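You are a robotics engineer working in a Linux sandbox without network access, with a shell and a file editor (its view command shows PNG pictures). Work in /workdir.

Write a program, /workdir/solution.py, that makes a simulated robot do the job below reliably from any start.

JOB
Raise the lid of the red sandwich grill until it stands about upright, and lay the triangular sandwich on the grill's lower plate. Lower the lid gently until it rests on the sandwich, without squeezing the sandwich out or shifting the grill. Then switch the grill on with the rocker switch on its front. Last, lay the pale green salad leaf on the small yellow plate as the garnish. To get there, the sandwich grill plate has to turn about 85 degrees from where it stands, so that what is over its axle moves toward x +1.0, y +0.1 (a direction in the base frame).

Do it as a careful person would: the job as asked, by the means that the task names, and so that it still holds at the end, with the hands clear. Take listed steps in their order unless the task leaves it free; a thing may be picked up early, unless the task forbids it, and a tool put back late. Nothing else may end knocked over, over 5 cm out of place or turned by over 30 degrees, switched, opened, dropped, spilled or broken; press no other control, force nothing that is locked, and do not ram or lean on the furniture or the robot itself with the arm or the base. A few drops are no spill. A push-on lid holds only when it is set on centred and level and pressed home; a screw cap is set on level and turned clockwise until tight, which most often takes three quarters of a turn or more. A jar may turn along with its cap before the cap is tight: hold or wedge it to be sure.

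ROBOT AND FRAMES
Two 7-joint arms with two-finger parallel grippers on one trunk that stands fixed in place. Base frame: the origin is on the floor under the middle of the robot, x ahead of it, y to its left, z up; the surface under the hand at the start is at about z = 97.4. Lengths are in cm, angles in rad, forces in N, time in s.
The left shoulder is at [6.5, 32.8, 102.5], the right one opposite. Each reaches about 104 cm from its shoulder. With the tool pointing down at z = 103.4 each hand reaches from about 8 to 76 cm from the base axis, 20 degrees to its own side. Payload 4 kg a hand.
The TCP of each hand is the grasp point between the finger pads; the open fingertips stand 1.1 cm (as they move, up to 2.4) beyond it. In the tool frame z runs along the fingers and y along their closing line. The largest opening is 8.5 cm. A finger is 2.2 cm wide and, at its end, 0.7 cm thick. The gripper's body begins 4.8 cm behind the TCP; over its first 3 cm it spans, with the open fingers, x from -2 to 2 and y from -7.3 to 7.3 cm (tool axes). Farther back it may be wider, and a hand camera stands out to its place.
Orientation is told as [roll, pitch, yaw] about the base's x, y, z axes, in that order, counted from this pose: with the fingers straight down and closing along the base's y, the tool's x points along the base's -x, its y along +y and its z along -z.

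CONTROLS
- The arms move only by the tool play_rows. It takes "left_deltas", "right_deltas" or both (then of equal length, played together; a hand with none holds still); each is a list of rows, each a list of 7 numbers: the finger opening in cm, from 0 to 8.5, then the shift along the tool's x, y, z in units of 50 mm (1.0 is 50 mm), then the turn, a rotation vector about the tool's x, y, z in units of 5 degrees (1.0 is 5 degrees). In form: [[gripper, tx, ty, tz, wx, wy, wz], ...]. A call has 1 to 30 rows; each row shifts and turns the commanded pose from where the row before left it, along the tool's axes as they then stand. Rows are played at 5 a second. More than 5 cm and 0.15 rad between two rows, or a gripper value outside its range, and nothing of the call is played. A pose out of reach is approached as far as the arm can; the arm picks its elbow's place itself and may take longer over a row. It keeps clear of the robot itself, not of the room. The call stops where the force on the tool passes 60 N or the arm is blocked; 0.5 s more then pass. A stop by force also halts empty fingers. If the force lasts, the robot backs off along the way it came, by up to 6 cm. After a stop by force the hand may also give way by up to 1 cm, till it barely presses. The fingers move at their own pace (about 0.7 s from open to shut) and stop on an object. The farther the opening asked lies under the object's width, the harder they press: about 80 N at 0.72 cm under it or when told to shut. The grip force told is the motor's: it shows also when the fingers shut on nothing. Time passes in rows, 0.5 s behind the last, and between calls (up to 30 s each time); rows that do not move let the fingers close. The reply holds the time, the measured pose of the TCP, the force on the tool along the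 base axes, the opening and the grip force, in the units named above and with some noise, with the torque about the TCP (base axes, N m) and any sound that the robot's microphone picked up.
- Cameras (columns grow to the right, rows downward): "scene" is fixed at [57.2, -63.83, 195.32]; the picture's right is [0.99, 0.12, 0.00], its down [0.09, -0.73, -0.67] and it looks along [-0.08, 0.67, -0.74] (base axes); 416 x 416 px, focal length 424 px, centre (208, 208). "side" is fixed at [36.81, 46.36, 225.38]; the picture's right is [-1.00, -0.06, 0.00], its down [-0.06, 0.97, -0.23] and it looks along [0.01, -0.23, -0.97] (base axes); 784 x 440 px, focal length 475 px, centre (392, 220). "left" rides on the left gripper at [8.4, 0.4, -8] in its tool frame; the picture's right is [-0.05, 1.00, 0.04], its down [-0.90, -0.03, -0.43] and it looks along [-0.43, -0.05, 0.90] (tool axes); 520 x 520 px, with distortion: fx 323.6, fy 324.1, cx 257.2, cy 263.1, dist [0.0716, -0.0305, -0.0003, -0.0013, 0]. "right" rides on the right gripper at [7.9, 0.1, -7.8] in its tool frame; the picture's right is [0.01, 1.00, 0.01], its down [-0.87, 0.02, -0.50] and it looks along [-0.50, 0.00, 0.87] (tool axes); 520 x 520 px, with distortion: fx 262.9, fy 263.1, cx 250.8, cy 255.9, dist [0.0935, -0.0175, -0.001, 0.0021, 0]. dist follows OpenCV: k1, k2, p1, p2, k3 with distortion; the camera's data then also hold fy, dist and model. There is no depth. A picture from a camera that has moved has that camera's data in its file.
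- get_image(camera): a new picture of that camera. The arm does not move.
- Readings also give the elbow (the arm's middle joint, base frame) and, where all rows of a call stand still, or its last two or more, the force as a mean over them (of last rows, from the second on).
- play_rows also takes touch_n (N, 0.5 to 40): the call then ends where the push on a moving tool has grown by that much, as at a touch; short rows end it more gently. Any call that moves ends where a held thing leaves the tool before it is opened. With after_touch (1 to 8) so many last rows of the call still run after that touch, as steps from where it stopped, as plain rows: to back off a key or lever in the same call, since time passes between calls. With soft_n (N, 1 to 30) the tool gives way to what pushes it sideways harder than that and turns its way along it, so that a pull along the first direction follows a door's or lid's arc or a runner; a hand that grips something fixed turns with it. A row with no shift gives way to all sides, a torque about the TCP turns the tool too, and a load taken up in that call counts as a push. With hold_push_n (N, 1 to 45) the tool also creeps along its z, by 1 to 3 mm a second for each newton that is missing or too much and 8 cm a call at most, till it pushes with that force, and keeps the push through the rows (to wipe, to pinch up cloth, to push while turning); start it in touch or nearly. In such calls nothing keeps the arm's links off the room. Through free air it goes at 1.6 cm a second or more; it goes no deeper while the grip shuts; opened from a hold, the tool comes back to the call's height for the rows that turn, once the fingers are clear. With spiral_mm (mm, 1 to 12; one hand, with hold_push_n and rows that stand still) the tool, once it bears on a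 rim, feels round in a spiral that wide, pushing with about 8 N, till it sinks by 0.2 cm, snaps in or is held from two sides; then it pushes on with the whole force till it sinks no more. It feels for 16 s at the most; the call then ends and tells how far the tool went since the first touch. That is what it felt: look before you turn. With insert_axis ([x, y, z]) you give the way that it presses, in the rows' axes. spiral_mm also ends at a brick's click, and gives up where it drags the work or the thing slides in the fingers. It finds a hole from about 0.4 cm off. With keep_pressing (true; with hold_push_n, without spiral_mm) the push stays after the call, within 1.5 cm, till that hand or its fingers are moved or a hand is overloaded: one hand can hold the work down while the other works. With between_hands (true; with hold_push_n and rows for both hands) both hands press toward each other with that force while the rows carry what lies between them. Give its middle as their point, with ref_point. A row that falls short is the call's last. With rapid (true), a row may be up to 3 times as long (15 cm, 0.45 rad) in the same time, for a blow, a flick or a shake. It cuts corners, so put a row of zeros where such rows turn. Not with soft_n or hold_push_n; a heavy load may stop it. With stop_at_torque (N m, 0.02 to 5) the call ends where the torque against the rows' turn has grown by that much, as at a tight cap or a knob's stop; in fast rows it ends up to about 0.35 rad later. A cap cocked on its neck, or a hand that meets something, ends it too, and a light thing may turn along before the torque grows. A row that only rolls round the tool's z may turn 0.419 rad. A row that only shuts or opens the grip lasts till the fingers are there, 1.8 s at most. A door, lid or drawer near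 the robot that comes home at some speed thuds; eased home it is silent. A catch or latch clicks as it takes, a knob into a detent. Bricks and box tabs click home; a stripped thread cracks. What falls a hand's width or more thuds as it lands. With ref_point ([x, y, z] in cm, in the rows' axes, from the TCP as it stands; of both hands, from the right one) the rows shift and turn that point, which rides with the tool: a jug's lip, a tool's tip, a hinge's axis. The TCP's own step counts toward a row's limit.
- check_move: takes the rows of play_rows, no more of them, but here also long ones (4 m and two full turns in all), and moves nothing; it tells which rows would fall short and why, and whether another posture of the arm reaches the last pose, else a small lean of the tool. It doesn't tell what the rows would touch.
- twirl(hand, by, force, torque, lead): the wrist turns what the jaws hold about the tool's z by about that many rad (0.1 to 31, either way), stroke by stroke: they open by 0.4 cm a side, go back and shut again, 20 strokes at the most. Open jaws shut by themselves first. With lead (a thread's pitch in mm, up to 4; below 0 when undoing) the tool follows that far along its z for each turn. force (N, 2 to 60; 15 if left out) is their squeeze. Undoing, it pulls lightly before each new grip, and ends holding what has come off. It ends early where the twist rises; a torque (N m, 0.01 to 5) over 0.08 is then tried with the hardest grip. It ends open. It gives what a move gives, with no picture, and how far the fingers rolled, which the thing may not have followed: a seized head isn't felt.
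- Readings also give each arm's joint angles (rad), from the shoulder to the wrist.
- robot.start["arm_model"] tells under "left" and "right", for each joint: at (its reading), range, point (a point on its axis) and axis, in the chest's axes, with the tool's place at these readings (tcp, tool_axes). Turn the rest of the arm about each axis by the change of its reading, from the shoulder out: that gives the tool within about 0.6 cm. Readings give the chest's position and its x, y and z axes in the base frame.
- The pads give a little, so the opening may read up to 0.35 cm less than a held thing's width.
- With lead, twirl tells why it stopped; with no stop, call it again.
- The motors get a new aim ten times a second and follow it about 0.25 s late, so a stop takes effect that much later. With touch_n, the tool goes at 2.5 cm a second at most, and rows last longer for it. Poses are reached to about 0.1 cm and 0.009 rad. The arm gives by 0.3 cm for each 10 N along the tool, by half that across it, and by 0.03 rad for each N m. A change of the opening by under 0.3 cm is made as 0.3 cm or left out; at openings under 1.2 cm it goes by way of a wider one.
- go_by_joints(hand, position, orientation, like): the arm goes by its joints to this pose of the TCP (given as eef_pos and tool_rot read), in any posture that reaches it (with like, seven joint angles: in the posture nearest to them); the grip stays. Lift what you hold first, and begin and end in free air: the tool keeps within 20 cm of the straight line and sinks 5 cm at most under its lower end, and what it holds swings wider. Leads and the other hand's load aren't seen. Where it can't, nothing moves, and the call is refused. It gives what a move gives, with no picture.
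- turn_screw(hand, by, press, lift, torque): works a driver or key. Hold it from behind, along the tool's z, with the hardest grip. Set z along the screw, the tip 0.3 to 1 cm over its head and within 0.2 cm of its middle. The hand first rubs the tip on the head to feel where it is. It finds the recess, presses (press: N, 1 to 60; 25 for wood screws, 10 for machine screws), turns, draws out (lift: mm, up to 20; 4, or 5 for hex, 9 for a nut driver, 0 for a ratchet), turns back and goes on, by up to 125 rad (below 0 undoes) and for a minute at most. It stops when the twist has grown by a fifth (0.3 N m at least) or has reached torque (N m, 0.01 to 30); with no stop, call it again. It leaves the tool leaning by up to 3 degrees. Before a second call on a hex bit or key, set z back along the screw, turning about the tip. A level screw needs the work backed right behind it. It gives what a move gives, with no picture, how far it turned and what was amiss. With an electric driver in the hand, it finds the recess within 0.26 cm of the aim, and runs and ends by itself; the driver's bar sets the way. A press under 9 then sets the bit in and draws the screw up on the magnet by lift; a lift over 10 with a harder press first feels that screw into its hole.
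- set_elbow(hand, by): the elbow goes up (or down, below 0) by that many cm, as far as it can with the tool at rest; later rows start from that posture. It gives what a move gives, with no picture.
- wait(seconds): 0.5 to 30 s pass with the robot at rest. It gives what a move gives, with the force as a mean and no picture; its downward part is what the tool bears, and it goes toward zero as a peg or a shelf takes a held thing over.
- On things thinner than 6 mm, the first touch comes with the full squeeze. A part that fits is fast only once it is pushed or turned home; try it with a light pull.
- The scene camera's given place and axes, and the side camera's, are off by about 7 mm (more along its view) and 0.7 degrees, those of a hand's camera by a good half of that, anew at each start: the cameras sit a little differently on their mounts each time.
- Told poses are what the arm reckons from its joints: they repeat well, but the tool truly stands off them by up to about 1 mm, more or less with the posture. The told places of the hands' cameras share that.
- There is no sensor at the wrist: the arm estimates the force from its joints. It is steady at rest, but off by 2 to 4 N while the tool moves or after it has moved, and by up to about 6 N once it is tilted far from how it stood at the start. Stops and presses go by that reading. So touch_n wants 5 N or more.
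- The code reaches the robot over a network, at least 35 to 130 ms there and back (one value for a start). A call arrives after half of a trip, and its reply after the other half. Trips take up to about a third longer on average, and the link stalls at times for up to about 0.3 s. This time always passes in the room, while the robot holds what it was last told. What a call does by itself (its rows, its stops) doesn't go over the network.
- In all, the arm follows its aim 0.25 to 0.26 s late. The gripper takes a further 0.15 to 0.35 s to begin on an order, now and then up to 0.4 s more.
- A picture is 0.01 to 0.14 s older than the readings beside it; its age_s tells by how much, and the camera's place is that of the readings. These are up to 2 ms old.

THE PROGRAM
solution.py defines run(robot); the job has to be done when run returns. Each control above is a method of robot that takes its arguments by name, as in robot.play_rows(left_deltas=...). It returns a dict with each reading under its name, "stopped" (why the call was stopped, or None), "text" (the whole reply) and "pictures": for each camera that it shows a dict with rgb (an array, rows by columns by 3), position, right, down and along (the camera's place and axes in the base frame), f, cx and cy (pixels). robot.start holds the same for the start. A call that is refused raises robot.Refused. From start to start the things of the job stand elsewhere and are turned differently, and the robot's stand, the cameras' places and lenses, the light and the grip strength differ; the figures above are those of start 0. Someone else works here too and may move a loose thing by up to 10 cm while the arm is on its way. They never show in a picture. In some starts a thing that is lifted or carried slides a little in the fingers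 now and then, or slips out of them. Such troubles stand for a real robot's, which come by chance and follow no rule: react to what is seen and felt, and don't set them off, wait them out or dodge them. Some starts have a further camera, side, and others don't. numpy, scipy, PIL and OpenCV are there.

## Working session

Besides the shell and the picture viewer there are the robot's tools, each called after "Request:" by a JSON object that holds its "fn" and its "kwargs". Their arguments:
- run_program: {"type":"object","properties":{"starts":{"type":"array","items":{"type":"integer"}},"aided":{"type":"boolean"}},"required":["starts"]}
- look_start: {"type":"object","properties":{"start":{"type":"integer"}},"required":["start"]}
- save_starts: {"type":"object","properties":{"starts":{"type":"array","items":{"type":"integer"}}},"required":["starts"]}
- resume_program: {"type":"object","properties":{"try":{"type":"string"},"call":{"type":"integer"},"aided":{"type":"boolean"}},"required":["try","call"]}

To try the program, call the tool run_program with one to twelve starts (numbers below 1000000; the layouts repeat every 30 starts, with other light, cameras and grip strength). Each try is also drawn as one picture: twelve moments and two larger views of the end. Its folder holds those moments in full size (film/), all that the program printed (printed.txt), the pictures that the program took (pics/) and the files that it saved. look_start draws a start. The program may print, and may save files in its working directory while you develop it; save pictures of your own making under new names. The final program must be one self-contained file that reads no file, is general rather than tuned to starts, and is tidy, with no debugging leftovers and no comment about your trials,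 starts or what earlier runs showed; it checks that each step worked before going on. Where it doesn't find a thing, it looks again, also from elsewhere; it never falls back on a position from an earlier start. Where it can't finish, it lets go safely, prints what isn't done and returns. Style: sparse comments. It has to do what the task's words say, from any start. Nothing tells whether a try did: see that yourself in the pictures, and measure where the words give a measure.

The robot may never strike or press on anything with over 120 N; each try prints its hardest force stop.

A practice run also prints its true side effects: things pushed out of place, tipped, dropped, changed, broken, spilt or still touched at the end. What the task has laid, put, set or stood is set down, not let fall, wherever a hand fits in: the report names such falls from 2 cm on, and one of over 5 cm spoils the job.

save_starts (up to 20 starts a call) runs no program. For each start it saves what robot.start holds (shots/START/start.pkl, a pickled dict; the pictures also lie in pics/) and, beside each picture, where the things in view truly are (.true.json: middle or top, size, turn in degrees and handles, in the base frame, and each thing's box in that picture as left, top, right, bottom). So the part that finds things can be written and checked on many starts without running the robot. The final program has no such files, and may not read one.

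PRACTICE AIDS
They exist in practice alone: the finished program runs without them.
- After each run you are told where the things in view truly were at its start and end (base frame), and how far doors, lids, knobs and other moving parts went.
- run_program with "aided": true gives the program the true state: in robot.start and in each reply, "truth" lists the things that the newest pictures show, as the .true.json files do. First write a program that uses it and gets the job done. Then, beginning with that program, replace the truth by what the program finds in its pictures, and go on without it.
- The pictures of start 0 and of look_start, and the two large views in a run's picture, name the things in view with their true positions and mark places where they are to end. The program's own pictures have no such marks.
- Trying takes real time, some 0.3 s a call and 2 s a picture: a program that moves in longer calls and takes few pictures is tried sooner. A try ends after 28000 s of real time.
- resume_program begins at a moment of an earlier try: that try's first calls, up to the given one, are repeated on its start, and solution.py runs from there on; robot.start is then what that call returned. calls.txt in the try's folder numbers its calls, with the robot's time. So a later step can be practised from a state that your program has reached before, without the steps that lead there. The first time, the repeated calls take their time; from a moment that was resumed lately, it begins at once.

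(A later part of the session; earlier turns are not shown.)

```bash
cd /workdir; wc -l src/*.py dev/debug.py; cat src/f_job.py
```

```text
   82 src/a_base.py
  175 src/b_view.py
  165 src/c_things.py
   67 src/d_room.py
  110 src/e_arm.py
  543 src/f_job.py
   59 dev/debug.py
 1201 total
# ---------------------------------------------------------------- finding and getting about

class Kitchen:
    """What is known of the workplace, and moves and looks that use it."""

    def __init__(self, robot):
        self.left, self.right = Arm(robot, 'left'), Arm(robot, 'right')
        self.grill = self.site = None
        self.things = {}

    @property
    def inward(self):
        return rz(self.grill[3])[:, 0]

    def fixtures(self):
        return [Solid(self.site, points) for points in NEIGHBOURS]

    def loose(self, without=None):
        return [Solid(self.things[kind.name], kind.points) for kind in (SANDWICH, LEAF, PLATE)
                if kind.name in self.things and kind is not without]

    def solids(self, without=None):
        return self.fixtures() + grill_solids(self.grill) + self.loose(without)

    def room(self, poses, opening, solids, load=()):
        return np.minimum(gaps(poses, hand_balls(opening), solids, self.site[2]),
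                          gaps(poses, np.vstack([finger_balls(opening), *load]), solids) + 1)

    def travel(self, arm, goal, holding=None, load=(), **pace):
        """Moves through free air to a pose, on a way that keeps clear of everything known."""
        start = arm.goal = arm.p, arm.R
        stops = [goal]
        if self.grill is not None:
            solids, out = self.solids(holding), -self.inward
            detours = [[], [3 * UP], [9 * UP], [7 * out], [7 * out + UP, 8 * out + 12 * UP], [16 * out], [22 * out]]
            least = np.inf
            for a, b in itertools.product(detours, repeat=2):
                way = [(start[0] + d, start[1]) for d in a] + [(goal[0] + d, goal[1]) for d in b[::-1]] + [goal]
                length = sum(norm(q[0] - p[0]) for p, q in zip([start, *way], way)) / 40
                if length < least:
                    poses = arm.path(way, step=3, turn=15)
                    tight = tightness(self.room(poses, arm.opening, solids, load))
                    cost = length + tight.max() + tight.sum() / 5 + 2 * max(arm.strain(*pose) for pose in poses) ** 2
                    if holding:
                        cost += max(0, COUNTER_EDGE + 6 - min(local(self.site, p)[0] for p, _ in way))
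                    if cost < least:
                        stops, least = way, cost
        if arm.go(*stops, **pace):
            return norm(arm.p - goal[0]) < 0.3 or arm.settle(goal)
        return False

    def rest_pose(self, arm):
        return np.array([38, 30.0 * arm.side, 122]), aim(0, 25, 170)

    def unwind(self, arm):
        """Brings the arm, in free air, into a posture that is far from its joints' limits."""
        self.travel(arm, self.rest_pose(arm))
        arm.swing_to(self.rest_pose(arm))

    def reach(self, arm, goal):
        """Moves the empty hand to a pose, from another posture if need be."""
        if self.travel(arm, goal):
            return True
        self.unwind(arm)
        return self.travel(arm, goal)

    def freshen(self, arm):
        if np.abs(arm.joints[[0, 2, 4]]).max() > 1.7 or arm.joints[5] < 0:
            self.unwind(arm)

    def get_ready(self, arm):
        arm.play([(arm.p + dz * UP, arm.R) for dz in (4, 8)])
        if not any(arm.swing_to((self.rest_pose(arm)[0] + [dx, 0, 0], aim(0, 25, spin)))
                   for dx, spin in ((0, 170), (5, 150), (5, 210), (8, 110))):
            raise Failed(f'the {arm.hand} arm cannot get into its working posture')

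    def look(self, arm, eye, target, turn):
        """A view of a target from about `eye`, with the camera about `turn` degrees round from the hand's far side."""
        twist = bearing(eye - arm.shoulder) + 180 + turn
        shifts = [np.zeros(3)] if self.grill is None else [
            dx * self.inward + dz * UP for dx in (0, -7, -14, 5, 10) for dz in (0, 6)]
        options = list(itertools.product(shifts, (0, -25, 25, -50, 50)))
        poses = [arm.viewpoint(eye + shift, target, twist + extra) for shift, extra in options]
        costs = np.array([norm(shift) / 20 + abs(extra) / 100 + 3 * arm.strain(*pose) ** 2
                          for (shift, extra), pose in zip(options, poses)])
        if self.grill is not None:
            costs += tightness(self.room(poses, arm.opening, self.solids()) - 2)
        self.reach(arm, poses[costs.argmin()])
        return arm.view()

    def look_at_grill(self, arm, eye, target, turn):
        return self.look(arm, placed(self.grill, eye), placed(self.grill, target), turn)

    def find_grill(self):
        """Finds the shut grill, and with it the counter's height and how the left camera sits."""
        arm, views = self.left, []
        sigma = [3, 3, 3, 8, 0.08, 0.01]
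        for shift in np.array([[0, 0, 0], [-4, -10, 3], [-4, 18, 3]]):
            for eye, target, turn in (([42, 28, 131], [62, 15, 97], 78), ([44, 14, 136], [61, 12, 97], 25),
                                      ([42, -4, 131], [62, 11, 97], -50)):
                views.append(self.look(arm, eye + shift, target + shift, turn))
            pose = rough_grill(views[-3:])
            if pose is None:
                continue
            pose, match, _ = fit_outline(views[-3:], View.redness, grill_shape, pose, sigma, (24, 12, 6, 4), True)
            if match < 0.6:
                arm.mount[:] = 0
                continue
            self.grill = self.site = pose
            views += [self.look_at_grill(arm, [-42, -10, 27], [-8, -2, 4], -60),
                      self.look_at_grill(arm, [-38, -2, 36], [-22, 3, 0], -20)]
            pose, match, _ = fit_outline(views[-5:], View.redness, grill_shape, pose, sigma, (12, 6, 3), True)
            if match > 0.7:
                self.grill = self.site = pose
                for kind in (SANDWICH, LEAF):
                    self.detect(views[-1], kind)
                return
        raise Failed('the grill was not found')

    def refit_grill(self, view, search):
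        """Updates the grill's place and its lid's angle from one view; tells whether they matched."""
        moves = itertools.product((0, -5, 5, -10, 10), (0, -5, 5, -10, 10), (0, -15, 15)) if search else [(0, 0, 0)]
        sigma = [4, 4, 0.01, 10, 1e-4, 4] if search else [0.5, 0.5, 0.01, 1, 1e-4, 4]
        best, best_score = None, 0.0
        for dx, dy, turn in moves:
            place = self.grill[:5] + [dx, dy, 0, turn, 0]
            for angle in (0, 12, 24)[:2 if search else 3] if lid_is_down(view, place) else (LID_STOP,):
                pose, match, visible = fit_outline([view], View.redness, grill_shape, np.r_[place, angle], sigma,
                                                   (30, 16, 8, 4) if search else (16, 8, 4))
                if match > 0.68 and visible > 0.2 and match ** 3 * visible > best_score:
                    best, best_score = pose, match ** 3 * visible
        if best is None:
            return False
        doubt = 1 if view.mount.any() else 3
        if norm(best[:2] - self.grill[:2]) < 0.5 * doubt and abs(best[3] - self.grill[3]) < 1.3 * doubt:
            best[:5] = self.grill[:5]
        self.grill = best
        return True

    def check_grill(self, arm):
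        """Looks where the grill stands and how far its lid is open; returns the view."""
        eyes = ([-38, -4, 34], [-36, 6, 38], [-38, -12, 30]) if arm is self.left else ([-34, -20, 34], [-30, -12, 38])
        for eye, turn in zip(eyes, (-50, 10, -70)):
            view = self.look_at_grill(arm, eye, [-7, 0, 5], turn)
            if self.refit_grill(view, search=False) or self.refit_grill(view, search=True):
                return view
        raise Failed('the grill was not found again')

    def on_counter(self, points):
        x, y, _ = np.moveaxis(local(self.site, points), -1, 0)
        return (x > COUNTER_EDGE - 2) & (x < np.where(np.abs(y) < 29, 12, -11)) & ~self.on_grill(points, 0)

    def on_grill(self, points, margin=3):
        x, y, _ = np.moveaxis(local(self.grill, points), -1, 0)
        return (x > margin - 14) & (x < 10.5 - margin) & (np.abs(y) < 15 - margin)

    def on_plate(self, points, margin=-3):
        return np.linalg.norm(local(self.things[PLATE.name], points)[..., :2], axis=-1) < 9.2 - margin

    def detect(self, view, kind, near=None):
        """Searches one view for a thing, on each surface where it can lie, and notes what it finds."""
        size, z = self.site[4], self.site[2]
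        surfaces = [(kind, placed(self.site, [-20, 0, 0]), 62, self.on_counter)]
        if kind is SANDWICH and self.grill[5] > 45:
            surfaces.insert(0, (kind, placed(self.grill, HOT_PLATE), 24, lambda points: self.on_grill(points, 0)))
        if kind is LEAF and PLATE.name in self.things:
            surfaces.append((LEAF_ON_PLATE, placed(self.things[PLATE.name], PLATE_FLOOR * UP), 20, self.on_plate))
        for look, centre, span, allowed in surfaces:
            screens = [*lid_parts(self.grill), placed(self.site, OVEN), placed(self.site, COOKER)]
            if centre[2] < z + 3:
                screens.append(placed(self.grill, BODY))
            if near is not None:
                centre, span = np.r_[near[:2], centre[2]], 13
            pose = spot(view, look, centre, span, size, screens, allowed)
            if pose is not None:
                self.things[kind.name] = pose
                return pose
        return None

    def find(self, arm, kind):
        """Looks where the thing was last seen, then along the whole counter."""
        along = {SANDWICH.name: (27, 5, 45, -15), LEAF.name: (-8, 12, -30, 28), PLATE.name: (-32, -12, -50)}[kind.name]
        spots = [placed(self.site, [-28, y, 0]) for y in along]
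        if kind is SANDWICH:
            spots.append(placed(self.grill, [-12, 0, 3]))
        if kind.name in self.things:
            spots.insert(0, self.things[kind.name][:3])
        for (height, turn), point in itertools.product(((33, 0), (28, -60), (28, 60)), spots):
            view = self.look(arm, point - 4 * self.inward + height * UP, point - 2 * self.inward, turn)
            pose = self.detect(view, kind)
            if pose is not None:
                return pose
        raise Failed(f'the {kind.name} was not found')


# ---------------------------------------------------------------- the job

Hold = collections.namedtuple('Hold', 'along skew low high')
Grasp = collections.namedtuple('Grasp', 'arm kind thing grip points release')


class Job(Kitchen):
    """The steps of the job. While a hand holds something, `let_go` is the safe way to be rid of it."""

    let_go = None

    def on_bar(self, hold, angle, slack=0.0):
        """The tool pose that has the lid's handle between the pads, or on the lower one if they are `slack` apart."""
        tilt = np.interp(angle, [0, 45, 65, 85, 100], [hold.low, max(hold.low, 45), 62, hold.high - 4, hold.high])
        R = rz(self.grill[3]) @ ry(-tilt) @ rx(hold.skew) @ rz(90) @ DOWN
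        bar = placed(self.grill, with_lid(BAR + [0, hold.along, 0], angle))
        return bar + slack / 2 * R[:, 1] * np.sign(R[2, 1]), R

    def choose_hold(self):
        solids = self.fixtures() + self.loose()

        def cost(hold):
            poses = [self.on_bar(hold, angle) for angle in (0, 20, 45, 65, 75, 85, 100)]
            return (4 * max(self.left.strain(*pose, straight_wrist=True) for pose in poses) ** 2
                    + tightness(self.room(poses, 4, solids).min())
                    + abs(hold.along) / 12 + abs(hold.skew) / 20 + abs(hold.low - 42) / 30 + abs(hold.high - 82) / 20)

        return min(map(Hold._make, itertools.product((0, 3, 6, -3, -6), (0, -8, -16, 8), (42, 35, 28), (82, 86, 90))), key=cost)

    def take_bar(self, hold, angle):
        arm = self.left
        p, R = self.on_bar(hold, angle)
        way = [self.on_bar(hold, a) for a in (50, 65, 80) if angle > 90] + [(p - 5 * R[:, 2], R)]
        arm.grip(4.8)
        if self.reach(arm, way[0]) and arm.go(*way, step=2, turn=3) and arm.settle((p, R)):
            for under in (0.2, 0.55):
                arm.grip(BAR_WIDTH * self.grill[4] - under)
                if arm.squeeze > 9:
                    self.let_go = lambda: self.let_down(hold, 9.5)
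                    return True
        self.leave_bar(hold)
        return False

    def leave_bar(self, hold):
        arm = self.left
        self.let_go = None
        if arm.opening < 4.2:
            arm.grip(4.2)
        p, R = arm.goal
        arm.go((p - 6 * R[:, 2], R), *[self.on_bar(hold, a) for a in (80, 65, 50) if self.grill[5] > 90], step=2, turn=3)
        arm.grip(OPEN)

    def swing(self, hold, end):
        """Carries the gripped handle along its arc, giving way so as not to drag the grill, and feels for the stop."""
        arm, give, push = self.left, 0.0, 0.0
        start, near = self.grill[5], min(end, LID_STOP - 5)
        for angle in [*np.linspace(start, near, int(abs(near - start) / 7) + 2)[1:], *np.arange(near + 1, end + 0.1)]:
            p, R = self.on_bar(hold, angle)
            outward = -(rz(self.grill[3]) @ ry(angle + BAR_ANGLE))[:, 0]
            if not arm.go((p + give * outward, R), step=1.3, turn=3):
                break
            if angle <= near or start > near:
                push = -arm.force @ self.inward
            elif -arm.force @ self.inward > push + 2.5:
                break
            give += np.clip((arm.force @ outward - np.interp(angle, [30, 60], [1, 3])) / 35, -0.3, 0.3)
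        x, _, z = local(self.grill, arm.p) - HINGE
        self.grill = np.r_[self.grill[:5], bearing([-x, z]) - BAR_ANGLE]
        return self.grill[5]

    def let_down(self, hold, end):
        """Lowers the gripped lid. For the last part it only lies on the lower finger, so nothing presses on it."""
        arm = self.left
        for _ in range(3):
            if self.grill[5] > 50:
                self.swing(hold, 48)
        start, bar = self.grill[5], BAR_WIDTH * self.grill[4]
        middle = max(start - 20, end + 1)
        openings = np.linspace(bar + 0.3, bar + 3.4, 10)
        arm.grip(openings[0])
        poses = [self.on_bar(hold, a, w - bar) for a, w in zip(np.linspace(start, middle, 10), openings)]
        arm.go(poses[0], step=1)
        arm.play(poses, openings)
        arm.go(*[self.on_bar(hold, a, 3.4) for a in np.linspace(middle, end, 5)[1:]], step=0.45)
        arm.go(self.on_bar(hold, end + 3), step=0.6)
        self.grill = np.r_[self.grill[:5], end + 3]
        self.leave_bar(hold)

    def raise_lid(self):
        for _ in range(3):
            hold = self.choose_hold()
            if self.take_bar(hold, self.grill[5] if self.grill[5] > 3 else 0):
                if self.swing(hold, LID_STOP) > 90:
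                    self.leave_bar(hold)
                else:
                    self.let_down(hold, -2)
            self.check_grill(self.left)
            if self.grill[5] > 85:
                return
            self.unwind(self.left)
        raise Failed('the lid does not stay open')

    def lower_lid(self):
        for _ in range(3):
            self.freshen(self.left)
            hold = self.choose_hold()
            if self.take_bar(hold, self.grill[5]):
                self.let_down(hold, 9.5)
            self.check_grill(self.left)
            if self.grill[5] < 4:
                raise Failed('the lid has shut with no sandwich under it')
            if self.grill[5] < 30:
                return
        raise Failed('the lid did not come down')

    def plan_grip(self, arm, kind, closing, opening, shut, rolls, set_down):
        """The grip, the pose before it and the turn for setting down that leave the hand most room."""
        thing, solids = self.things[kind.name], self.solids(kind)
        options = []
        for flip, lean, roll in itertools.product((0, 180), range(-40, 41, 10), rolls):
            R = rz(thing[3] + closing - 90 + flip) @ rx(roll) @ ry(lean) @ DOWN
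            tips = box([-1.1, -shut / 2 - 0.7, tip_reach(shut)], [1.1, shut / 2 + 0.7, tip_reach(shut)])
            p = thing[:3] + (0.4 - (tips @ R[2]).min()) * UP
            clear = np.ptp(kind.points[:, 2]) + 1.2
            befores = [p + clear * R[:, 2] / R[2, 2], p + clear * UP]
            room = self.room([(q, R) for q in (p, *befores)], opening, solids)
            cost = (2 * tightness(min(room[0], room[1:].max())) + 4 * arm.strain(p, R) ** 2
                    + ((lean - 8) / 40) ** 2 + (roll / 7) ** 2)
            options.append((cost, (p, R), (befores[room[1:].argmax()], R)))
        best, least = None, np.inf
        for cost, grip, before in sorted(options, key=lambda option: option[0]):
            if cost < least:
                cost += self.plan_set_down(arm, grip[1], set_down + (grip[0][2] - thing[2]) * UP, opening, solids)[0]
                if cost < least:
                    best, least = (grip, before), cost
        return best

    def plan_set_down(self, arm, R, p, opening, solids):
        turns = np.arange(-180, 180, 15)
        poses = [(p, rz(turn) @ R) for turn in turns]
        room = np.minimum(self.room([(p + 3 * UP, Q) for _, Q in poses], opening, solids), gaps(poses, hand_balls(opening), solids))
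        costs = tightness(room - 1) + [4 * arm.strain(*pose) ** 2 + abs(arm.twist(*pose) - arm.twist(p, R)) / 400 for pose in poses]
        return costs.min(), poses[costs.argmin()]

    def pick(self, arm, kind, closing, opening, shut, rolls, set_down):
        """Grips a thing across its middle and lifts it; returns the Grasp, or None."""
        arm.grip(opening)
        for _ in range(4):
            planned = self.things[kind.name]
            grip, before = self.plan_grip(arm, kind, closing, opening, shut, rolls, set_down)
            if not self.reach(arm, before):
                return None
            thing = self.detect(arm.view(), kind, near=planned)
            if thing is None:
                thing = self.find(arm, kind)
                if norm(thing[:3] - planned[:3]) > 1 or not self.reach(arm, before):
                    continue
            turn = wrap(thing[3] - planned[3]) if kind is SANDWICH else wrap(2 * (thing[3] - planned[3])) / 2
            if norm(thing[:3] - planned[:3]) > 2.5 or abs(turn) > 25:
                continue
            grip, before = ((thing[:3] + rz(turn) @ (p - planned[:3]), rz(turn) @ R) for p, R in (grip, before))
            grasp = Grasp(arm, kind, thing, grip, (placed(thing, kind.points) - grip[0]) @ grip[1], min(opening, shut + 2))
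            if not (arm.settle(before) and arm.go(grip, step=1.2)):
                arm.go(before, step=2)
                return None
            arm.grip(shut)
            self.let_go = lambda: self.put_back(grasp)
            if not arm.go(before, step=1):
                arm.go(before, step=1)
            if self.holds(grasp, arm.view()):
                return grasp
            self.set_down(grasp, grip)
            return None
        return None

    def holds(self, grasp, view):
        """Whether the view shows the thing between the fingers."""
        expected = view.cover([grasp.arm.p + grasp.points @ grasp.arm.R.T]) & view.free()
        image = view.paleness()
        return np.mean(image[expected] > 1.4 * np.percentile(image[view.free()], 20) + 10) > 0.6

    def carry(self, grasp, goal):
        """Takes the held thing to a pose; returns the view from there, or None if it was lost on the way."""
        arm = grasp.arm
        corners = grasp.points[ConvexHull(grasp.points).vertices]
        for _ in range(4):
            arrived = self.travel(arm, goal, grasp.kind, np.c_[corners, np.zeros(len(corners))], step=2.5, turn=6)
            if not arrived:
                arm.go((arm.p + 2 * UP, arm.R), step=1)
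            view = arm.view()
            if not self.holds(grasp, view):
                self.open_hand(grasp)
                return None
            if arrived:
                return view
        self.put_back(grasp)
        return None

    def set_down(self, grasp, pose):
        arm = grasp.arm
        if not arm.go(pose, step=0.6) and arm.p[2] > pose[0][2] + 0.7:
            arm.go(pose, step=0.6)
        self.open_hand(grasp)

    def put_back(self, grasp):
        p, R = grasp.grip
        self.travel(grasp.arm, (p + 3 * UP, R), grasp.kind, step=2.5, turn=6)
        self.set_down(grasp, grasp.grip)

    def open_hand(self, grasp):
        arm, (p, R) = grasp.arm, grasp.grip
        turn = bearing((arm.R @ R.T)[:, 0])
        self.things[grasp.kind.name] = grasp.thing + [*(arm.p - p), turn, 0]
        self.let_go = None
        arm.grip(grasp.release)
        arm.go((arm.goal[0] + (np.ptp(grasp.kind.points[:, 2]) + 1) * arm.R[:, 2] / arm.R[2, 2], arm.goal[1]), step=1.5)

    def lies_on_grill(self, sandwich):
        return self.on_grill(placed(sandwich, SANDWICH.points), 1).all()

    def load_sandwich(self):
        arm = self.left
        for _ in range(7):
            self.freshen(arm)
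            sandwich = self.find(arm, SANDWICH)
            if self.lies_on_grill(sandwich):
                return
            target = placed(self.grill, HOT_PLATE)
            width = SANDWICH_WIDTH * (sandwich[4] + self.site[4]) / 2
            grasp = self.pick(arm, SANDWICH, 90, OPEN, width - 0.95, (0,), target)
            if grasp:
                height = grasp.grip[0][2] - grasp.thing[2]
                p, R = self.plan_set_down(arm, grasp.grip[1], target + height * UP, OPEN, self.solids(SANDWICH))[1]
                if self.carry(grasp, (p + 2.5 * UP, R)):
                    self.set_down(grasp, (p, R))
                    sandwich = self.detect(self.check_grill(arm), SANDWICH)
                    if sandwich is not None and self.lies_on_grill(sandwich):
                        return
        raise Failed('the sandwich did not get onto the grill')

    def change_hands(self):
        """Parks the left hand and finds how the right camera sits, by the grill."""
        self.reach(self.left, (np.array([32.0, 50, 123]), aim(20, 20, 170)))
        arm = self.right
        views = [self.check_grill(arm), self.look_at_grill(arm, [-26, -6, 36], [-12, -2, 4], 40),
                 self.look_at_grill(arm, [-30, -20, 36], [-24, -16, 0], -10)]
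        fit_outline(views, View.redness, grill_shape, self.grill, [0.1, 0.1, 0.05, 0.3, 1e-4, 2], (14, 7, 3), True)
        for kind in (PLATE, LEAF):
            self.detect(views[-1], kind)

    def plan_press(self, height):
        """The tool pose whose foremost fingertip corner touches the rocker's lower half."""
        solids, loose = self.fixtures() + grill_solids(self.grill), self.loose()
        tips = box([-1.1, -0.7, tip_reach(0)], [1.1, 0.7, tip_reach(0)])
        options = []
        for heading, tilt, spin in itertools.product((0, 15, 30, 45), (40, 45, 50, 55), (120, 135, 150)):
            R = aim(self.grill[3] + heading, tilt, spin)
            corners = tips @ R.T
            lead = corners[(corners @ self.inward).argmax()]
            p = placed(self.grill, ROCKER + [-0.45, 0.1, height]) - lead
            poses = [(p - back * self.inward, R) for back in (-0.3, 1.5, 3)]
            room = min(gaps(poses, hand_balls(0), solids, self.site[2]).min(), self.room(poses, 0, loose).min() + 0.5,
                       4 * (p[2] + corners[:, 2].min() - self.site[2]))
            options.append((tightness(room) + 2 * self.right.strain(p, R) ** 2, (p, R)))
        return min(options, key=lambda option: option[0])[1]

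    def lamp_glow(self, view):
        return view.rgb.min(2)[view.cover([placed(self.grill, LAMP + BALL * 0.8)])].max(initial=0)

    def switch_on(self):
        arm = self.right
        self.change_hands()
        for height in (-0.75, -0.95, -0.55, -0.75):
            p, R = self.plan_press(height)
            before, far = (p - 1.2 * self.inward, R), (p - 5 * self.inward + 1.5 * UP, R)
            arm.grip(0)
            if self.reach(arm, far) and arm.go(before, step=1.5) and arm.settle(before):
                dark, tare, clicked = self.lamp_glow(arm.view()), arm.force, False
                for depth in np.arange(-0.5, 1.2, 0.13):
                    moved = arm.go((p + depth * self.inward, R))
                    clicked = 'click' in arm.text
                    if clicked or not moved or (tare - arm.force) @ self.inward > 11:
                        break
                arm.go(before)
                glow = self.lamp_glow(arm.view())
                arm.go(far, step=1.5)
                if glow > dark + 70 or (clicked and glow > 140):
                    return
            self.check_grill(arm)
        raise Failed("the grill's lamp did not come on")

    def serve(self, grasp):
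        """Takes the held leaf to the plate, wherever that stands by then, and lays it down."""
        height = grasp.grip[0][2] - grasp.thing[2] + 0.2
        for _ in range(3):
            plate = self.things[PLATE.name]
            target = placed(plate, PLATE_FLOOR * UP) + height * UP
            p, R = self.plan_set_down(grasp.arm, grasp.arm.goal[1], target, grasp.release, self.solids(LEAF))[1]
            view = self.carry(grasp, (p + 2.5 * UP, R))
            if not view:
                return
            now = self.detect(view, PLATE, near=plate)
            if now is None:
                break
            if norm(now[:2] - plate[:2]) < 1:
                self.set_down(grasp, (p, R))
                return
        self.put_back(grasp)

    def garnish(self):
        arm = self.right
        self.reach(arm, (placed(self.site, [-31, -20, 20]), aim(15, 20, 180)))
        for _ in range(8):
            self.freshen(arm)
            arm.grip(max(arm.opening, 5))
            plate = self.find(arm, PLATE)
            leaf = self.find(arm, LEAF)
            if self.on_plate(leaf[:3], 6):
                return
            width = LEAF_WIDTH * leaf[4]
            grasp = self.pick(arm, LEAF, 0, width + 2, 0.82 * width, (0, -6, 6, -12, 12), placed(plate, PLATE_FLOOR * UP))
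            if grasp:
                self.serve(grasp)
        raise Failed('the leaf did not get onto the plate')

    def withdraw(self):
        if self.let_go:
            self.let_go()
        for arm in (self.right, self.left):
            if self.grill is not None and norm(arm.p - self.rest_pose(arm)[0]) > 1:
                self.reach(arm, self.rest_pose(arm))


def run(robot):
    job = Job(robot)
    steps = [('raising the lid', job.raise_lid), ('laying the sandwich on the grill', job.load_sandwich),
             ('lowering the lid', job.lower_lid), ('switching the grill on', job.switch_on),
             ('laying the leaf on the plate', job.garnish)]
    try:
        job.get_ready(job.right)
        job.get_ready(job.left)
        job.find_grill()
        while steps:
            steps[0][1]()
            steps.pop(0)
    except (Failed, robot.Refused) as reason:
        print(f'Stopped: {reason}. Not done: {", ".join(name for name, _ in steps)}.')
    job.withdraw()
```

```bash
cd /workdir; cat src/a_base.py src/b_view.py src/c_things.py
```

```text
"""Toast a sandwich in the red grill and lay the salad leaf on the yellow plate.

Lengths are in cm, angles in degrees. Things are found by fitting their outlines
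in the hand cameras' pictures, and are looked at again right before each use.
"""
import collections
import itertools

import cv2
import numpy as np
from scipy.optimize import least_squares, minimize
from scipy.spatial import ConvexHull
from scipy.spatial.transform import Rotation as Rot

UP = np.array([0.0, 0.0, 1.0])
DOWN = np.diag([-1.0, 1.0, -1.0])
OPEN = 8.5


class Failed(Exception):
    """A step of the job did not work."""


# ---------------------------------------------------------------- geometry

def rx(a):
    return Rot.from_euler('x', a, degrees=True).as_matrix()


def ry(a):
    return Rot.from_euler('y', a, degrees=True).as_matrix()


def rz(a):
    return Rot.from_euler('z', a, degrees=True).as_matrix()


def norm(v):
    return float(np.linalg.norm(v))


def wrap(a):
    return (a + 180) % 360 - 180


def bearing(v):
    return float(np.degrees(np.arctan2(v[1], v[0])))


def between(a, b):
    """The shortest rotation that takes direction a to direction b."""
    c = np.cross(a, b)
    return Rot.from_rotvec(c / max(norm(c), 1e-9) * np.arctan2(norm(c), np.dot(a, b))).as_matrix()


def aim(heading, tilt, spin):
    """Tool axes with the fingers tilted from straight down toward a heading; spin 180 has the camera on top."""
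    return rz(heading) @ ry(-tilt) @ rz(spin) @ DOWN


def box(lo, hi):
    return np.array(list(itertools.product(*zip(lo, hi))), float)


def ring(n):
    a = np.arange(n) * 2 * np.pi / n
    return np.c_[np.cos(a), np.sin(a), np.zeros(n)]


BALL = np.vstack([ring(16) * np.cos(e) + UP * np.sin(e) for e in np.radians(np.arange(-67.5, 68, 22.5))] + [UP, -UP])


def swept(centres, radius):
    return (np.array(centres, float)[:, None] + BALL * radius).reshape(-1, 3)


def rounded_box(lo, hi, radius):
    corners = box(np.add(lo, radius), np.subtract(hi, radius))
    sides = box([-1] * 3, [1] * 3)
    return np.vstack([c + BALL[(BALL * s > -1e-6).all(1)] * radius for c, s in zip(corners, sides)])


# ---------------------------------------------------------------- pictures

MOUNT_SIGMA = np.array([0.25, 0.25, 0.5, 0.004, 0.004, 0.004])


def tip_reach(opening):
    """How far the fingertips stand beyond the TCP."""
    return float(np.interp(opening, [0, 2, 4, 5.5, 7, 8.5], [2.4, 2.36, 2.18, 1.93, 1.58, 1.1]))


def gripper_parts(opening):
    half, tip = opening / 2, tip_reach(opening)
    parts = [np.vstack([box([-2, -3, -8], [2, 3, -6.3]), box([-3.8, -3, -9], [3.8, 3, -7.5])])]
    for side in ([1, 1, 1], [1, -1, 1]):
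        pad = box([-1.1, half, tip - 3.8], [1.1, half + 0.9, tip])
        joint = box([-1.9, half + 0.4, tip - 5.4], [1.9, half + 2.9, tip - 3.7])
        root = box([-2, 1, -9], [2, 7.3, -6.5])
        parts += [np.vstack([pad, box([-0.8, half, tip - 4], [0.8, half + 2, tip - 3])]) * side,
                  np.vstack([joint, root]) * side]
    return parts


class View:
    """A hand camera's picture. `mount` is that camera's shared, estimated offset from its given place."""

    def __init__(self, picture, p, R, opening, mount):
        self.rgb = np.asarray(picture['rgb'], np.float32)
        self.focal = np.array([picture['f'], picture.get('fy', picture['f'])], float)
        self.centre = np.array([picture['cx'], picture['cy']], float) - 0.5
        self.dist = np.array(picture.get('dist', np.zeros(5)), float)
        self.place = np.array(picture['position'], float)
        self.axes = np.array([picture['right'], picture['down'], picture['along']], float).T
        self.mount = mount
        self.gripper = [p + part @ R.T for part in gripper_parts(opening)]

    def free(self):
        mask = ~self.cover(self.gripper, 12 if self.mount.any() else 24)
        mask[:3] = mask[-3:] = mask[:, :3] = mask[:, -3:] = False
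        return mask

    def frame(self, mount=None):
        mount = self.mount if mount is None else mount
        return self.place + self.axes @ mount[:3], self.axes @ Rot.from_rotvec(mount[3:]).as_matrix()

    def flat(self, points, mount=None):
        eye, axes = self.frame(mount)
        q = (np.atleast_2d(points) - eye) @ axes
        return q[:, :2] / np.maximum(q[:, 2:], 0.5)

    def pixels(self, points, mount=None):
        x, y = self.flat(points, mount).T
        k1, k2, p1, p2, k3 = self.dist
        r = x * x + y * y
        fade = np.minimum(1, 2.2 / np.maximum(r, 1e-9))
        gain = np.polyval([k3, k2, k1, 1], r * fade)
        u = x * gain + fade * (2 * p1 * x * y + p2 * (r + 2 * x * x))
        v = y * gain + fade * (2 * p2 * x * y + p1 * (r + 2 * y * y))
        return np.c_[u, v] * self.focal + self.centre

    def rays(self, uv):
        flat = cv2.undistortPoints(((np.atleast_2d(uv) - self.centre) / self.focal)[:, None], np.eye(3), self.dist)
        d = np.c_[flat[:, 0], np.ones(len(flat))] @ self.frame()[1].T
        return d / np.linalg.norm(d, axis=1, keepdims=True)

    def cover(self, parts, grow=0):
        """The pixels that these convex point sets cover."""
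        mask = np.zeros(self.rgb.shape[:2], np.uint8)
        for part in parts:
            i, j, w = self.outline(part, 25)
            uv = self.pixels(part[i] + (part[j] - part[i]) * w)
            cv2.fillPoly(mask, [np.round(uv).astype(np.int32)], 1)
        if grow:
            mask = cv2.dilate(mask, disc(grow))
        return mask > 0

    def outline(self, part, spacing):
        """Samples along a convex point set's silhouette, each as two indices and a weight."""
        flat = self.flat(part) * self.focal
        i = cv2.convexHull(flat.astype(np.float32), returnPoints=False)[:, 0]
        j = np.roll(i, -1)
        counts = np.clip(np.ceil(np.linalg.norm(flat[j] - flat[i], axis=1) / spacing), 1, 60).astype(int)
        w = np.concatenate([np.arange(n) / n for n in counts])
        return np.repeat(i, counts), np.repeat(j, counts), w[:, None]

    def redness(self):
        r, g, b = np.moveaxis(self.rgb, 2, 0)
        return np.maximum(r - 1.25 * np.maximum(g, b), 0)

    def brightness(self):
        return 110 * np.log1p(self.rgb[..., :2].max(2) / 50)

    def paleness(self):
        return np.maximum(self.rgb @ np.float32([-0.72, 1, 0.5]), 0)

    def yellowness(self):
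        return np.maximum(self.rgb[..., :2].min(2) - self.rgb[..., 2], 0)


def disc(radius):
    return cv2.getStructuringElement(cv2.MORPH_ELLIPSE, (2 * radius + 1,) * 2)


def sample(image, uv):
    uv = np.asarray(uv, np.float32)
    grid = uv if uv.ndim == 3 else uv[:, None]
    values = cv2.remap(np.asarray(image, np.float32), grid[..., 0], grid[..., 1], cv2.INTER_LINEAR)
    return values if uv.ndim == 3 else values[:, 0]


def silhouette_edges(view, image, part, hidden, reach):
    """Where the image falls off, going outward across the part's expected silhouette."""
    i, j, w = view.outline(part, 1)
    uv = view.pixels(part[i] + (part[j] - part[i]) * w)
    run = np.cumsum(np.linalg.norm(uv - np.roll(uv, 1, 0), axis=1))
    tangent = np.roll(uv, -2, 0) - np.roll(uv, 2, 0)
    pick = np.unique((run // 5).astype(int), return_index=True)[1]
    i, j, w, uv, tangent = i[pick], j[pick], w[pick], uv[pick], tangent[pick]
    normal = tangent[:, ::-1] * [1, -1] / np.maximum(np.linalg.norm(tangent, axis=1, keepdims=True), 1e-9)
    normal *= np.sign(np.sum(normal * (uv - uv.mean(0))))
    steps = np.arange(-reach - 3, reach + 4)
    line = uv[:, None] + normal[:, None] * steps[:, None]
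    seen = sample(~hidden, line) > 0.99
    profile = cv2.GaussianBlur(sample(image, line), (5, 1), 0.9)
    inner, outer = profile[:, :-4], profile[:, 4:]
    fall = (profile[:, 1:-3] - profile[:, 3:-1]) * (seen[:, :-4] & seen[:, 4:])
    merit = fall * np.clip(1 - outer / np.maximum(inner, 1), 0, 1) * (1 - 0.4 * (steps[2:-2] / (reach + 1)) ** 2)
    at = merit[:, 1:-1].argmax(1) + 1
    n = np.arange(len(at))
    a, b, c = fall[n, at - 1], fall[n, at], fall[n, at + 1]
    shift = steps[at + 2] + np.clip(0.5 * (c - a) / np.maximum(2 * b - a - c, 1e-6), -1, 1)
    visible = seen[:, reach + 1] & seen[:, reach + 5]
    good = visible & (b > 9) & (outer[n, at] < 0.75 * inner[n, at])
    return (i[good], j[good], w[good], (uv + normal * shift[:, None])[good], normal[good]), visible


def fit_outline(views, feature, shape, guess, sigma, reaches=(16, 8, 4), calibrate=False):
    """Fits shape(x) -> (convex parts, things in front) to the views.

    Returns x, the share of the visible outline that matches, and the share that is visible.
    With `calibrate`, the views' shared camera mount is estimated along with it.
    """
    guess, sigma = np.array(guess, float), np.array(sigma, float)
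    images = [feature(v) for v in views]
    n = len(guess)
    z = np.r_[np.zeros(n), views[0].mount / MOUNT_SIGMA] if calibrate else np.zeros(n)

    def errors(z, edges):
        parts = shape(guess + sigma * z[:n])[0]
        mount = z[n:] * MOUNT_SIGMA if calibrate else None
        return np.concatenate([
            np.sum((view.pixels(parts[m][i] * (1 - w) + parts[m][j] * w, mount) - uv) * normal, axis=1)
            for view, m, (i, j, w, uv, normal) in edges])

    def cost(z, edges, width):
        e = errors(z, edges)
        return np.r_[0.5 * np.sign(e) * width * np.sqrt(np.log1p((e / width) ** 2)), z]

    for reach in reaches:
        parts, screens = shape(guess + sigma * z[:n])
        edges, visible = [], []
        for view, image in zip(views, images):
            screened = view.cover(screens, 2 + reach // 2) | ~view.free()
            for m, part in enumerate(parts):
                found, seen = silhouette_edges(view, image, part, screened | view.cover(parts[:m] + parts[m + 1:], 1), reach)
                edges.append((view, m, found))
                visible.extend(seen)
        if sum(len(e[2][0]) for e in edges) < 12:
            return guess, 0.0, 0.0
        z = least_squares(cost, z, args=(edges, reach / 4), max_nfev=12).x
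    match = np.sum(1 / (1 + (errors(z, edges) / 2.5) ** 4)) / max(sum(visible), 1)
    if calibrate and match > 0.5:
        views[0].mount[:] = z[n:] * MOUNT_SIGMA
    return guess + sigma * z[:n], float(match), float(np.mean(visible))


# ---------------------------------------------------------------- the things

def placed(pose, points):
    """Model points at a pose (x, y, z of the foot, yaw, size)."""
    return pose[:3] + np.asarray(points, float) @ rz(pose[3]).T * pose[4]


def local(pose, points):
    return (np.asarray(points, float) - pose[:3]) @ rz(pose[3]) / pose[4]


def prism(plan, lo, hi):
    return np.vstack([plan + UP * lo, plan + UP * hi])


# The grill's own frame: origin under its middle, x toward the hinge. Its pose ends with the lid's angle.
HINGE = np.array([12.55, 0, 7.6])
BAR = np.array([-19.58, 0, 9.1])
BAR_WIDTH = 2.3
BAR_ANGLE = bearing([HINGE[0] - BAR[0], BAR[2] - HINGE[2]])
HOT_PLATE = np.array([-3, 0, 6.3])
ROCKER = np.array([-14.5, -11.75, 3.0])
LAMP = np.array([-14.1, -9.3, 3.0])
LID_STOP = 100
LID = rounded_box([-13.95, -16, 7.95], [10.27, 16, 12.82], 2.1)
BODY = rounded_box([-14.05, -16.05, 0.97], [11, 16.05, 5.15], np.array([1.72, 1.72, 2.07]))
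HANDLE_LINE = BAR + [[5.5, -11.2, 0], [1.2, -11.2, 0], [0, -9.8, 0], [0, 9.8, 0], [1.2, 11.2, 0], [5.5, 11.2, 0]]
HANDLE = [swept(HANDLE_LINE[i:i + 2], 1.25) for i in range(5)]


def with_lid(points, angle):
    return HINGE + (np.asarray(points, float) - HINGE) @ ry(angle).T


def lid_parts(pose):
    return [placed(pose, with_lid(part, pose[5])) for part in (LID, *HANDLE)]


def grill_shape(pose):
    """The grill's red parts, and the black ones that hide some of their outline. The open lid shows no red."""
    if pose[5] > 45:
        return [placed(pose, BODY)], [placed(pose, box([6, -16, 4], [14, 16, 8]))]
    lid, *handle = lid_parts(pose)
    return [lid, placed(pose, BODY)], handle


def red_pixels(view):
    r, g, b = np.moveaxis(cv2.GaussianBlur(view.rgb, (0, 0), 1.5), 2, 0)
    return (r > 55) & (r > 1.8 * np.maximum(g, b)) & (np.abs(g - b) < 0.27 * r) & view.free()


def lid_is_down(view, pose):
    top = view.cover([placed(pose, box([-11, -13, 12.8], [7, 13, 12.8]))]) & view.free()
    return red_pixels(view)[top].sum() > 0.35 * top.sum()


def red_blob(view):
    """The largest patch of saturated red, as a mask."""
    red = cv2.morphologyEx(red_pixels(view).astype(np.uint8), cv2.MORPH_OPEN, disc(3))
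    count, labels = cv2.connectedComponents(cv2.morphologyEx(red, cv2.MORPH_CLOSE, disc(4)))
    weight = np.bincount(labels.ravel(), view.redness().ravel() ** 2, count)
    weight[0] = 0
    blob = labels == weight.argmax()
    return blob if weight.any() and blob.sum() > 2500 else None


def rough_grill(views):
    """A first pose for the shut grill, from the red patches in views from different places."""
    seen = [(v, b) for v, b in ((v, red_blob(v)) for v in views) if b is not None]
    if len(seen) < 2:
        return None
    rays = [v.rays(np.argwhere(b).mean(0)[::-1])[0] for v, b in seen]
    across = [np.eye(3) - np.outer(d, d) for d in rays]
    middle = np.linalg.lstsq(sum(across), sum(a @ v.place for a, (v, _) in zip(across, seen)), rcond=None)[0]
    gains = [((b * 2.0 - 1) * v.free())[::4, ::4] for v, b in seen]
    block = box(LID.min(0) + 0.6, LID.max(0) - 0.6)

    def loss(pose):
        total = 0
        for (view, _), gain in zip(seen, gains):
            hull = cv2.convexHull(np.round(view.pixels(placed(pose, block)) * 4).astype(np.int32))
            total -= np.sum(gain * cv2.fillConvexPoly(np.zeros(gain.shape, np.uint8), hull, 255, cv2.LINE_AA, 4))
        return total

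    first = np.r_[middle + [2, 0, -11], 0, 0.95]
    simplex = np.vstack([first, first + np.diag([3, 3, 3, 10, 0.08])])
    return np.r_[minimize(loss, first, method='Nelder-Mead', options={'initial_simplex': simplex, 'maxfev': 350}).x, 0]


# A loose thing: its convex model, the picture feature it stands out in, the height of its outline, the turns to try.
Kind = collections.namedtuple('Kind', 'name points feature level turns')


def leaf_points():
    y = np.array([-5.85, -3.5, -1, 1.5, 3.5, 5, 6.7])
    half = np.array([1.33, 1.93, 2.35, 2.38, 1.97, 1.41, 0.05])
    z = np.interp(y, [-6, 0, 6], [0.55, 1.6, 0.6])
    return np.vstack([np.c_[half, y, z], np.c_[-half, y, z], [[0, -4, 0.3], [0, 3, 0.3]]])


def sandwich_points():
    corners = [(-6.95, -3.27, 0.63), (6.95, -3.27, 0.63), (0, 2.03, 1.9)]
    return prism(np.vstack([[x, y, 0] + ring(24) * r for x, y, r in corners]), 0.15, 4.55)


SANDWICH = Kind('sandwich', sandwich_points(), View.brightness, 3.2, range(0, 360, 12))
LEAF = Kind('leaf', leaf_points(), View.brightness, 1.1, range(0, 360, 12))
LEAF_ON_PLATE = LEAF._replace(feature=View.paleness)
PLATE = Kind('plate', prism(ring(72) * 9.2, 1.5, 1.7), View.yellowness, 1.7, [0])
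SANDWICH_WIDTH, LEAF_WIDTH, PLATE_FLOOR = 7.75, 4.7, 0.75
CELL = 0.35


def candidates(view, kind, centre, span, size, hidden, allowed):
    """Likely poses of a thing on the level surface round `centre`, best first."""
    axis = np.arange(-span, span + CELL, CELL)
    grid = np.stack(np.meshgrid(axis, axis, [kind.level * size], indexing='ij'), -1)[:, :, 0] + centre
    uv = view.pixels(grid.reshape(-1, 3)).reshape(len(axis), len(axis), 2)
    valid = sample(view.free() & ~hidden, uv) > 0.99
    top = sample(cv2.GaussianBlur(kind.feature(view), (0, 0), 1), uv) * valid
    width = np.ptp(kind.points[:, :2], axis=0).min() * size
    ground = cv2.morphologyEx(np.where(valid, top, 255).astype(np.float32), cv2.MORPH_OPEN,
                              np.ones((int(1.5 * width / CELL) | 1,) * 2, np.uint8))
    signed = (np.clip((top - ground - 35) / 20, -1, 1) * valid).astype(np.float32)
    half = int(np.linalg.norm(kind.points[:, :2], axis=1).max() * size / CELL) + 8
    scores = []
    for turn in kind.turns:
        plan = (kind.points @ rz(turn).T * size)[:, 1::-1] / CELL + half
        body = cv2.fillConvexPoly(np.zeros((2 * half + 1,) * 2, np.uint8), cv2.convexHull(np.round(plan).astype(np.int32)), 1)
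        inside, rim = cv2.erode(body, disc(1)), cv2.dilate(body, disc(6)) - cv2.dilate(body, disc(1))
        kernel = (inside / inside.sum() - rim / rim.sum()).astype(np.float32) / 2
        scores.append(cv2.filter2D(signed, -1, kernel, borderType=cv2.BORDER_CONSTANT))
    best, turns = np.max(scores, 0) * allowed(grid), np.argmax(scores, 0)
    for _ in range(4):
        i, j = np.unravel_index(best.argmax(), best.shape)
        if best[i, j] < 0.35:
            return
        yield np.r_[grid[i, j, :2], centre[2], kind.turns[turns[i, j]], size]
        cv2.circle(best, (int(j), int(i)), int(width / CELL), -1, -1)


def green_tipped(view, pose):
    uv = view.pixels(placed(pose, [[x, y, 0.8] for x in (-0.6, 0, 0.6) for y in (3.5, 4.3, 5)]))
    seen = sample(view.free(), uv) > 0.99
    r, g, b = (sample(view.rgb[..., c], uv)[seen].sum() for c in range(3))
    return not seen.any() or (g > 0.72 * r and g >= b)


def spot(view, kind, centre, span, size, screens, allowed):
    """The thing's best pose in one view, among those that `allowed` accepts, or None."""
    def shape(pose):
        return [placed(pose, kind.points)], screens

    is_leaf = kind.name == LEAF.name
    best, best_score = None, 0.3 if kind is PLATE else 0.5
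    for guess in candidates(view, kind, centre, span, size, view.cover(screens, 3), allowed):
        for flip in (0, 180) if is_leaf else (0,):
            pose, match, visible = fit_outline([view], kind.feature, shape, guess + [0, 0, 0, flip, 0],
                                               [1.5, 1.5, 0.01, 12, 0.05], (14, 7, 4))
            likely = match > 0.65 and abs(pose[4] / size - 1) < 0.13 and (not is_leaf or green_tipped(view, pose))
            if likely and match * visible > best_score:
                best, best_score = pose, match * visible
    return best
```

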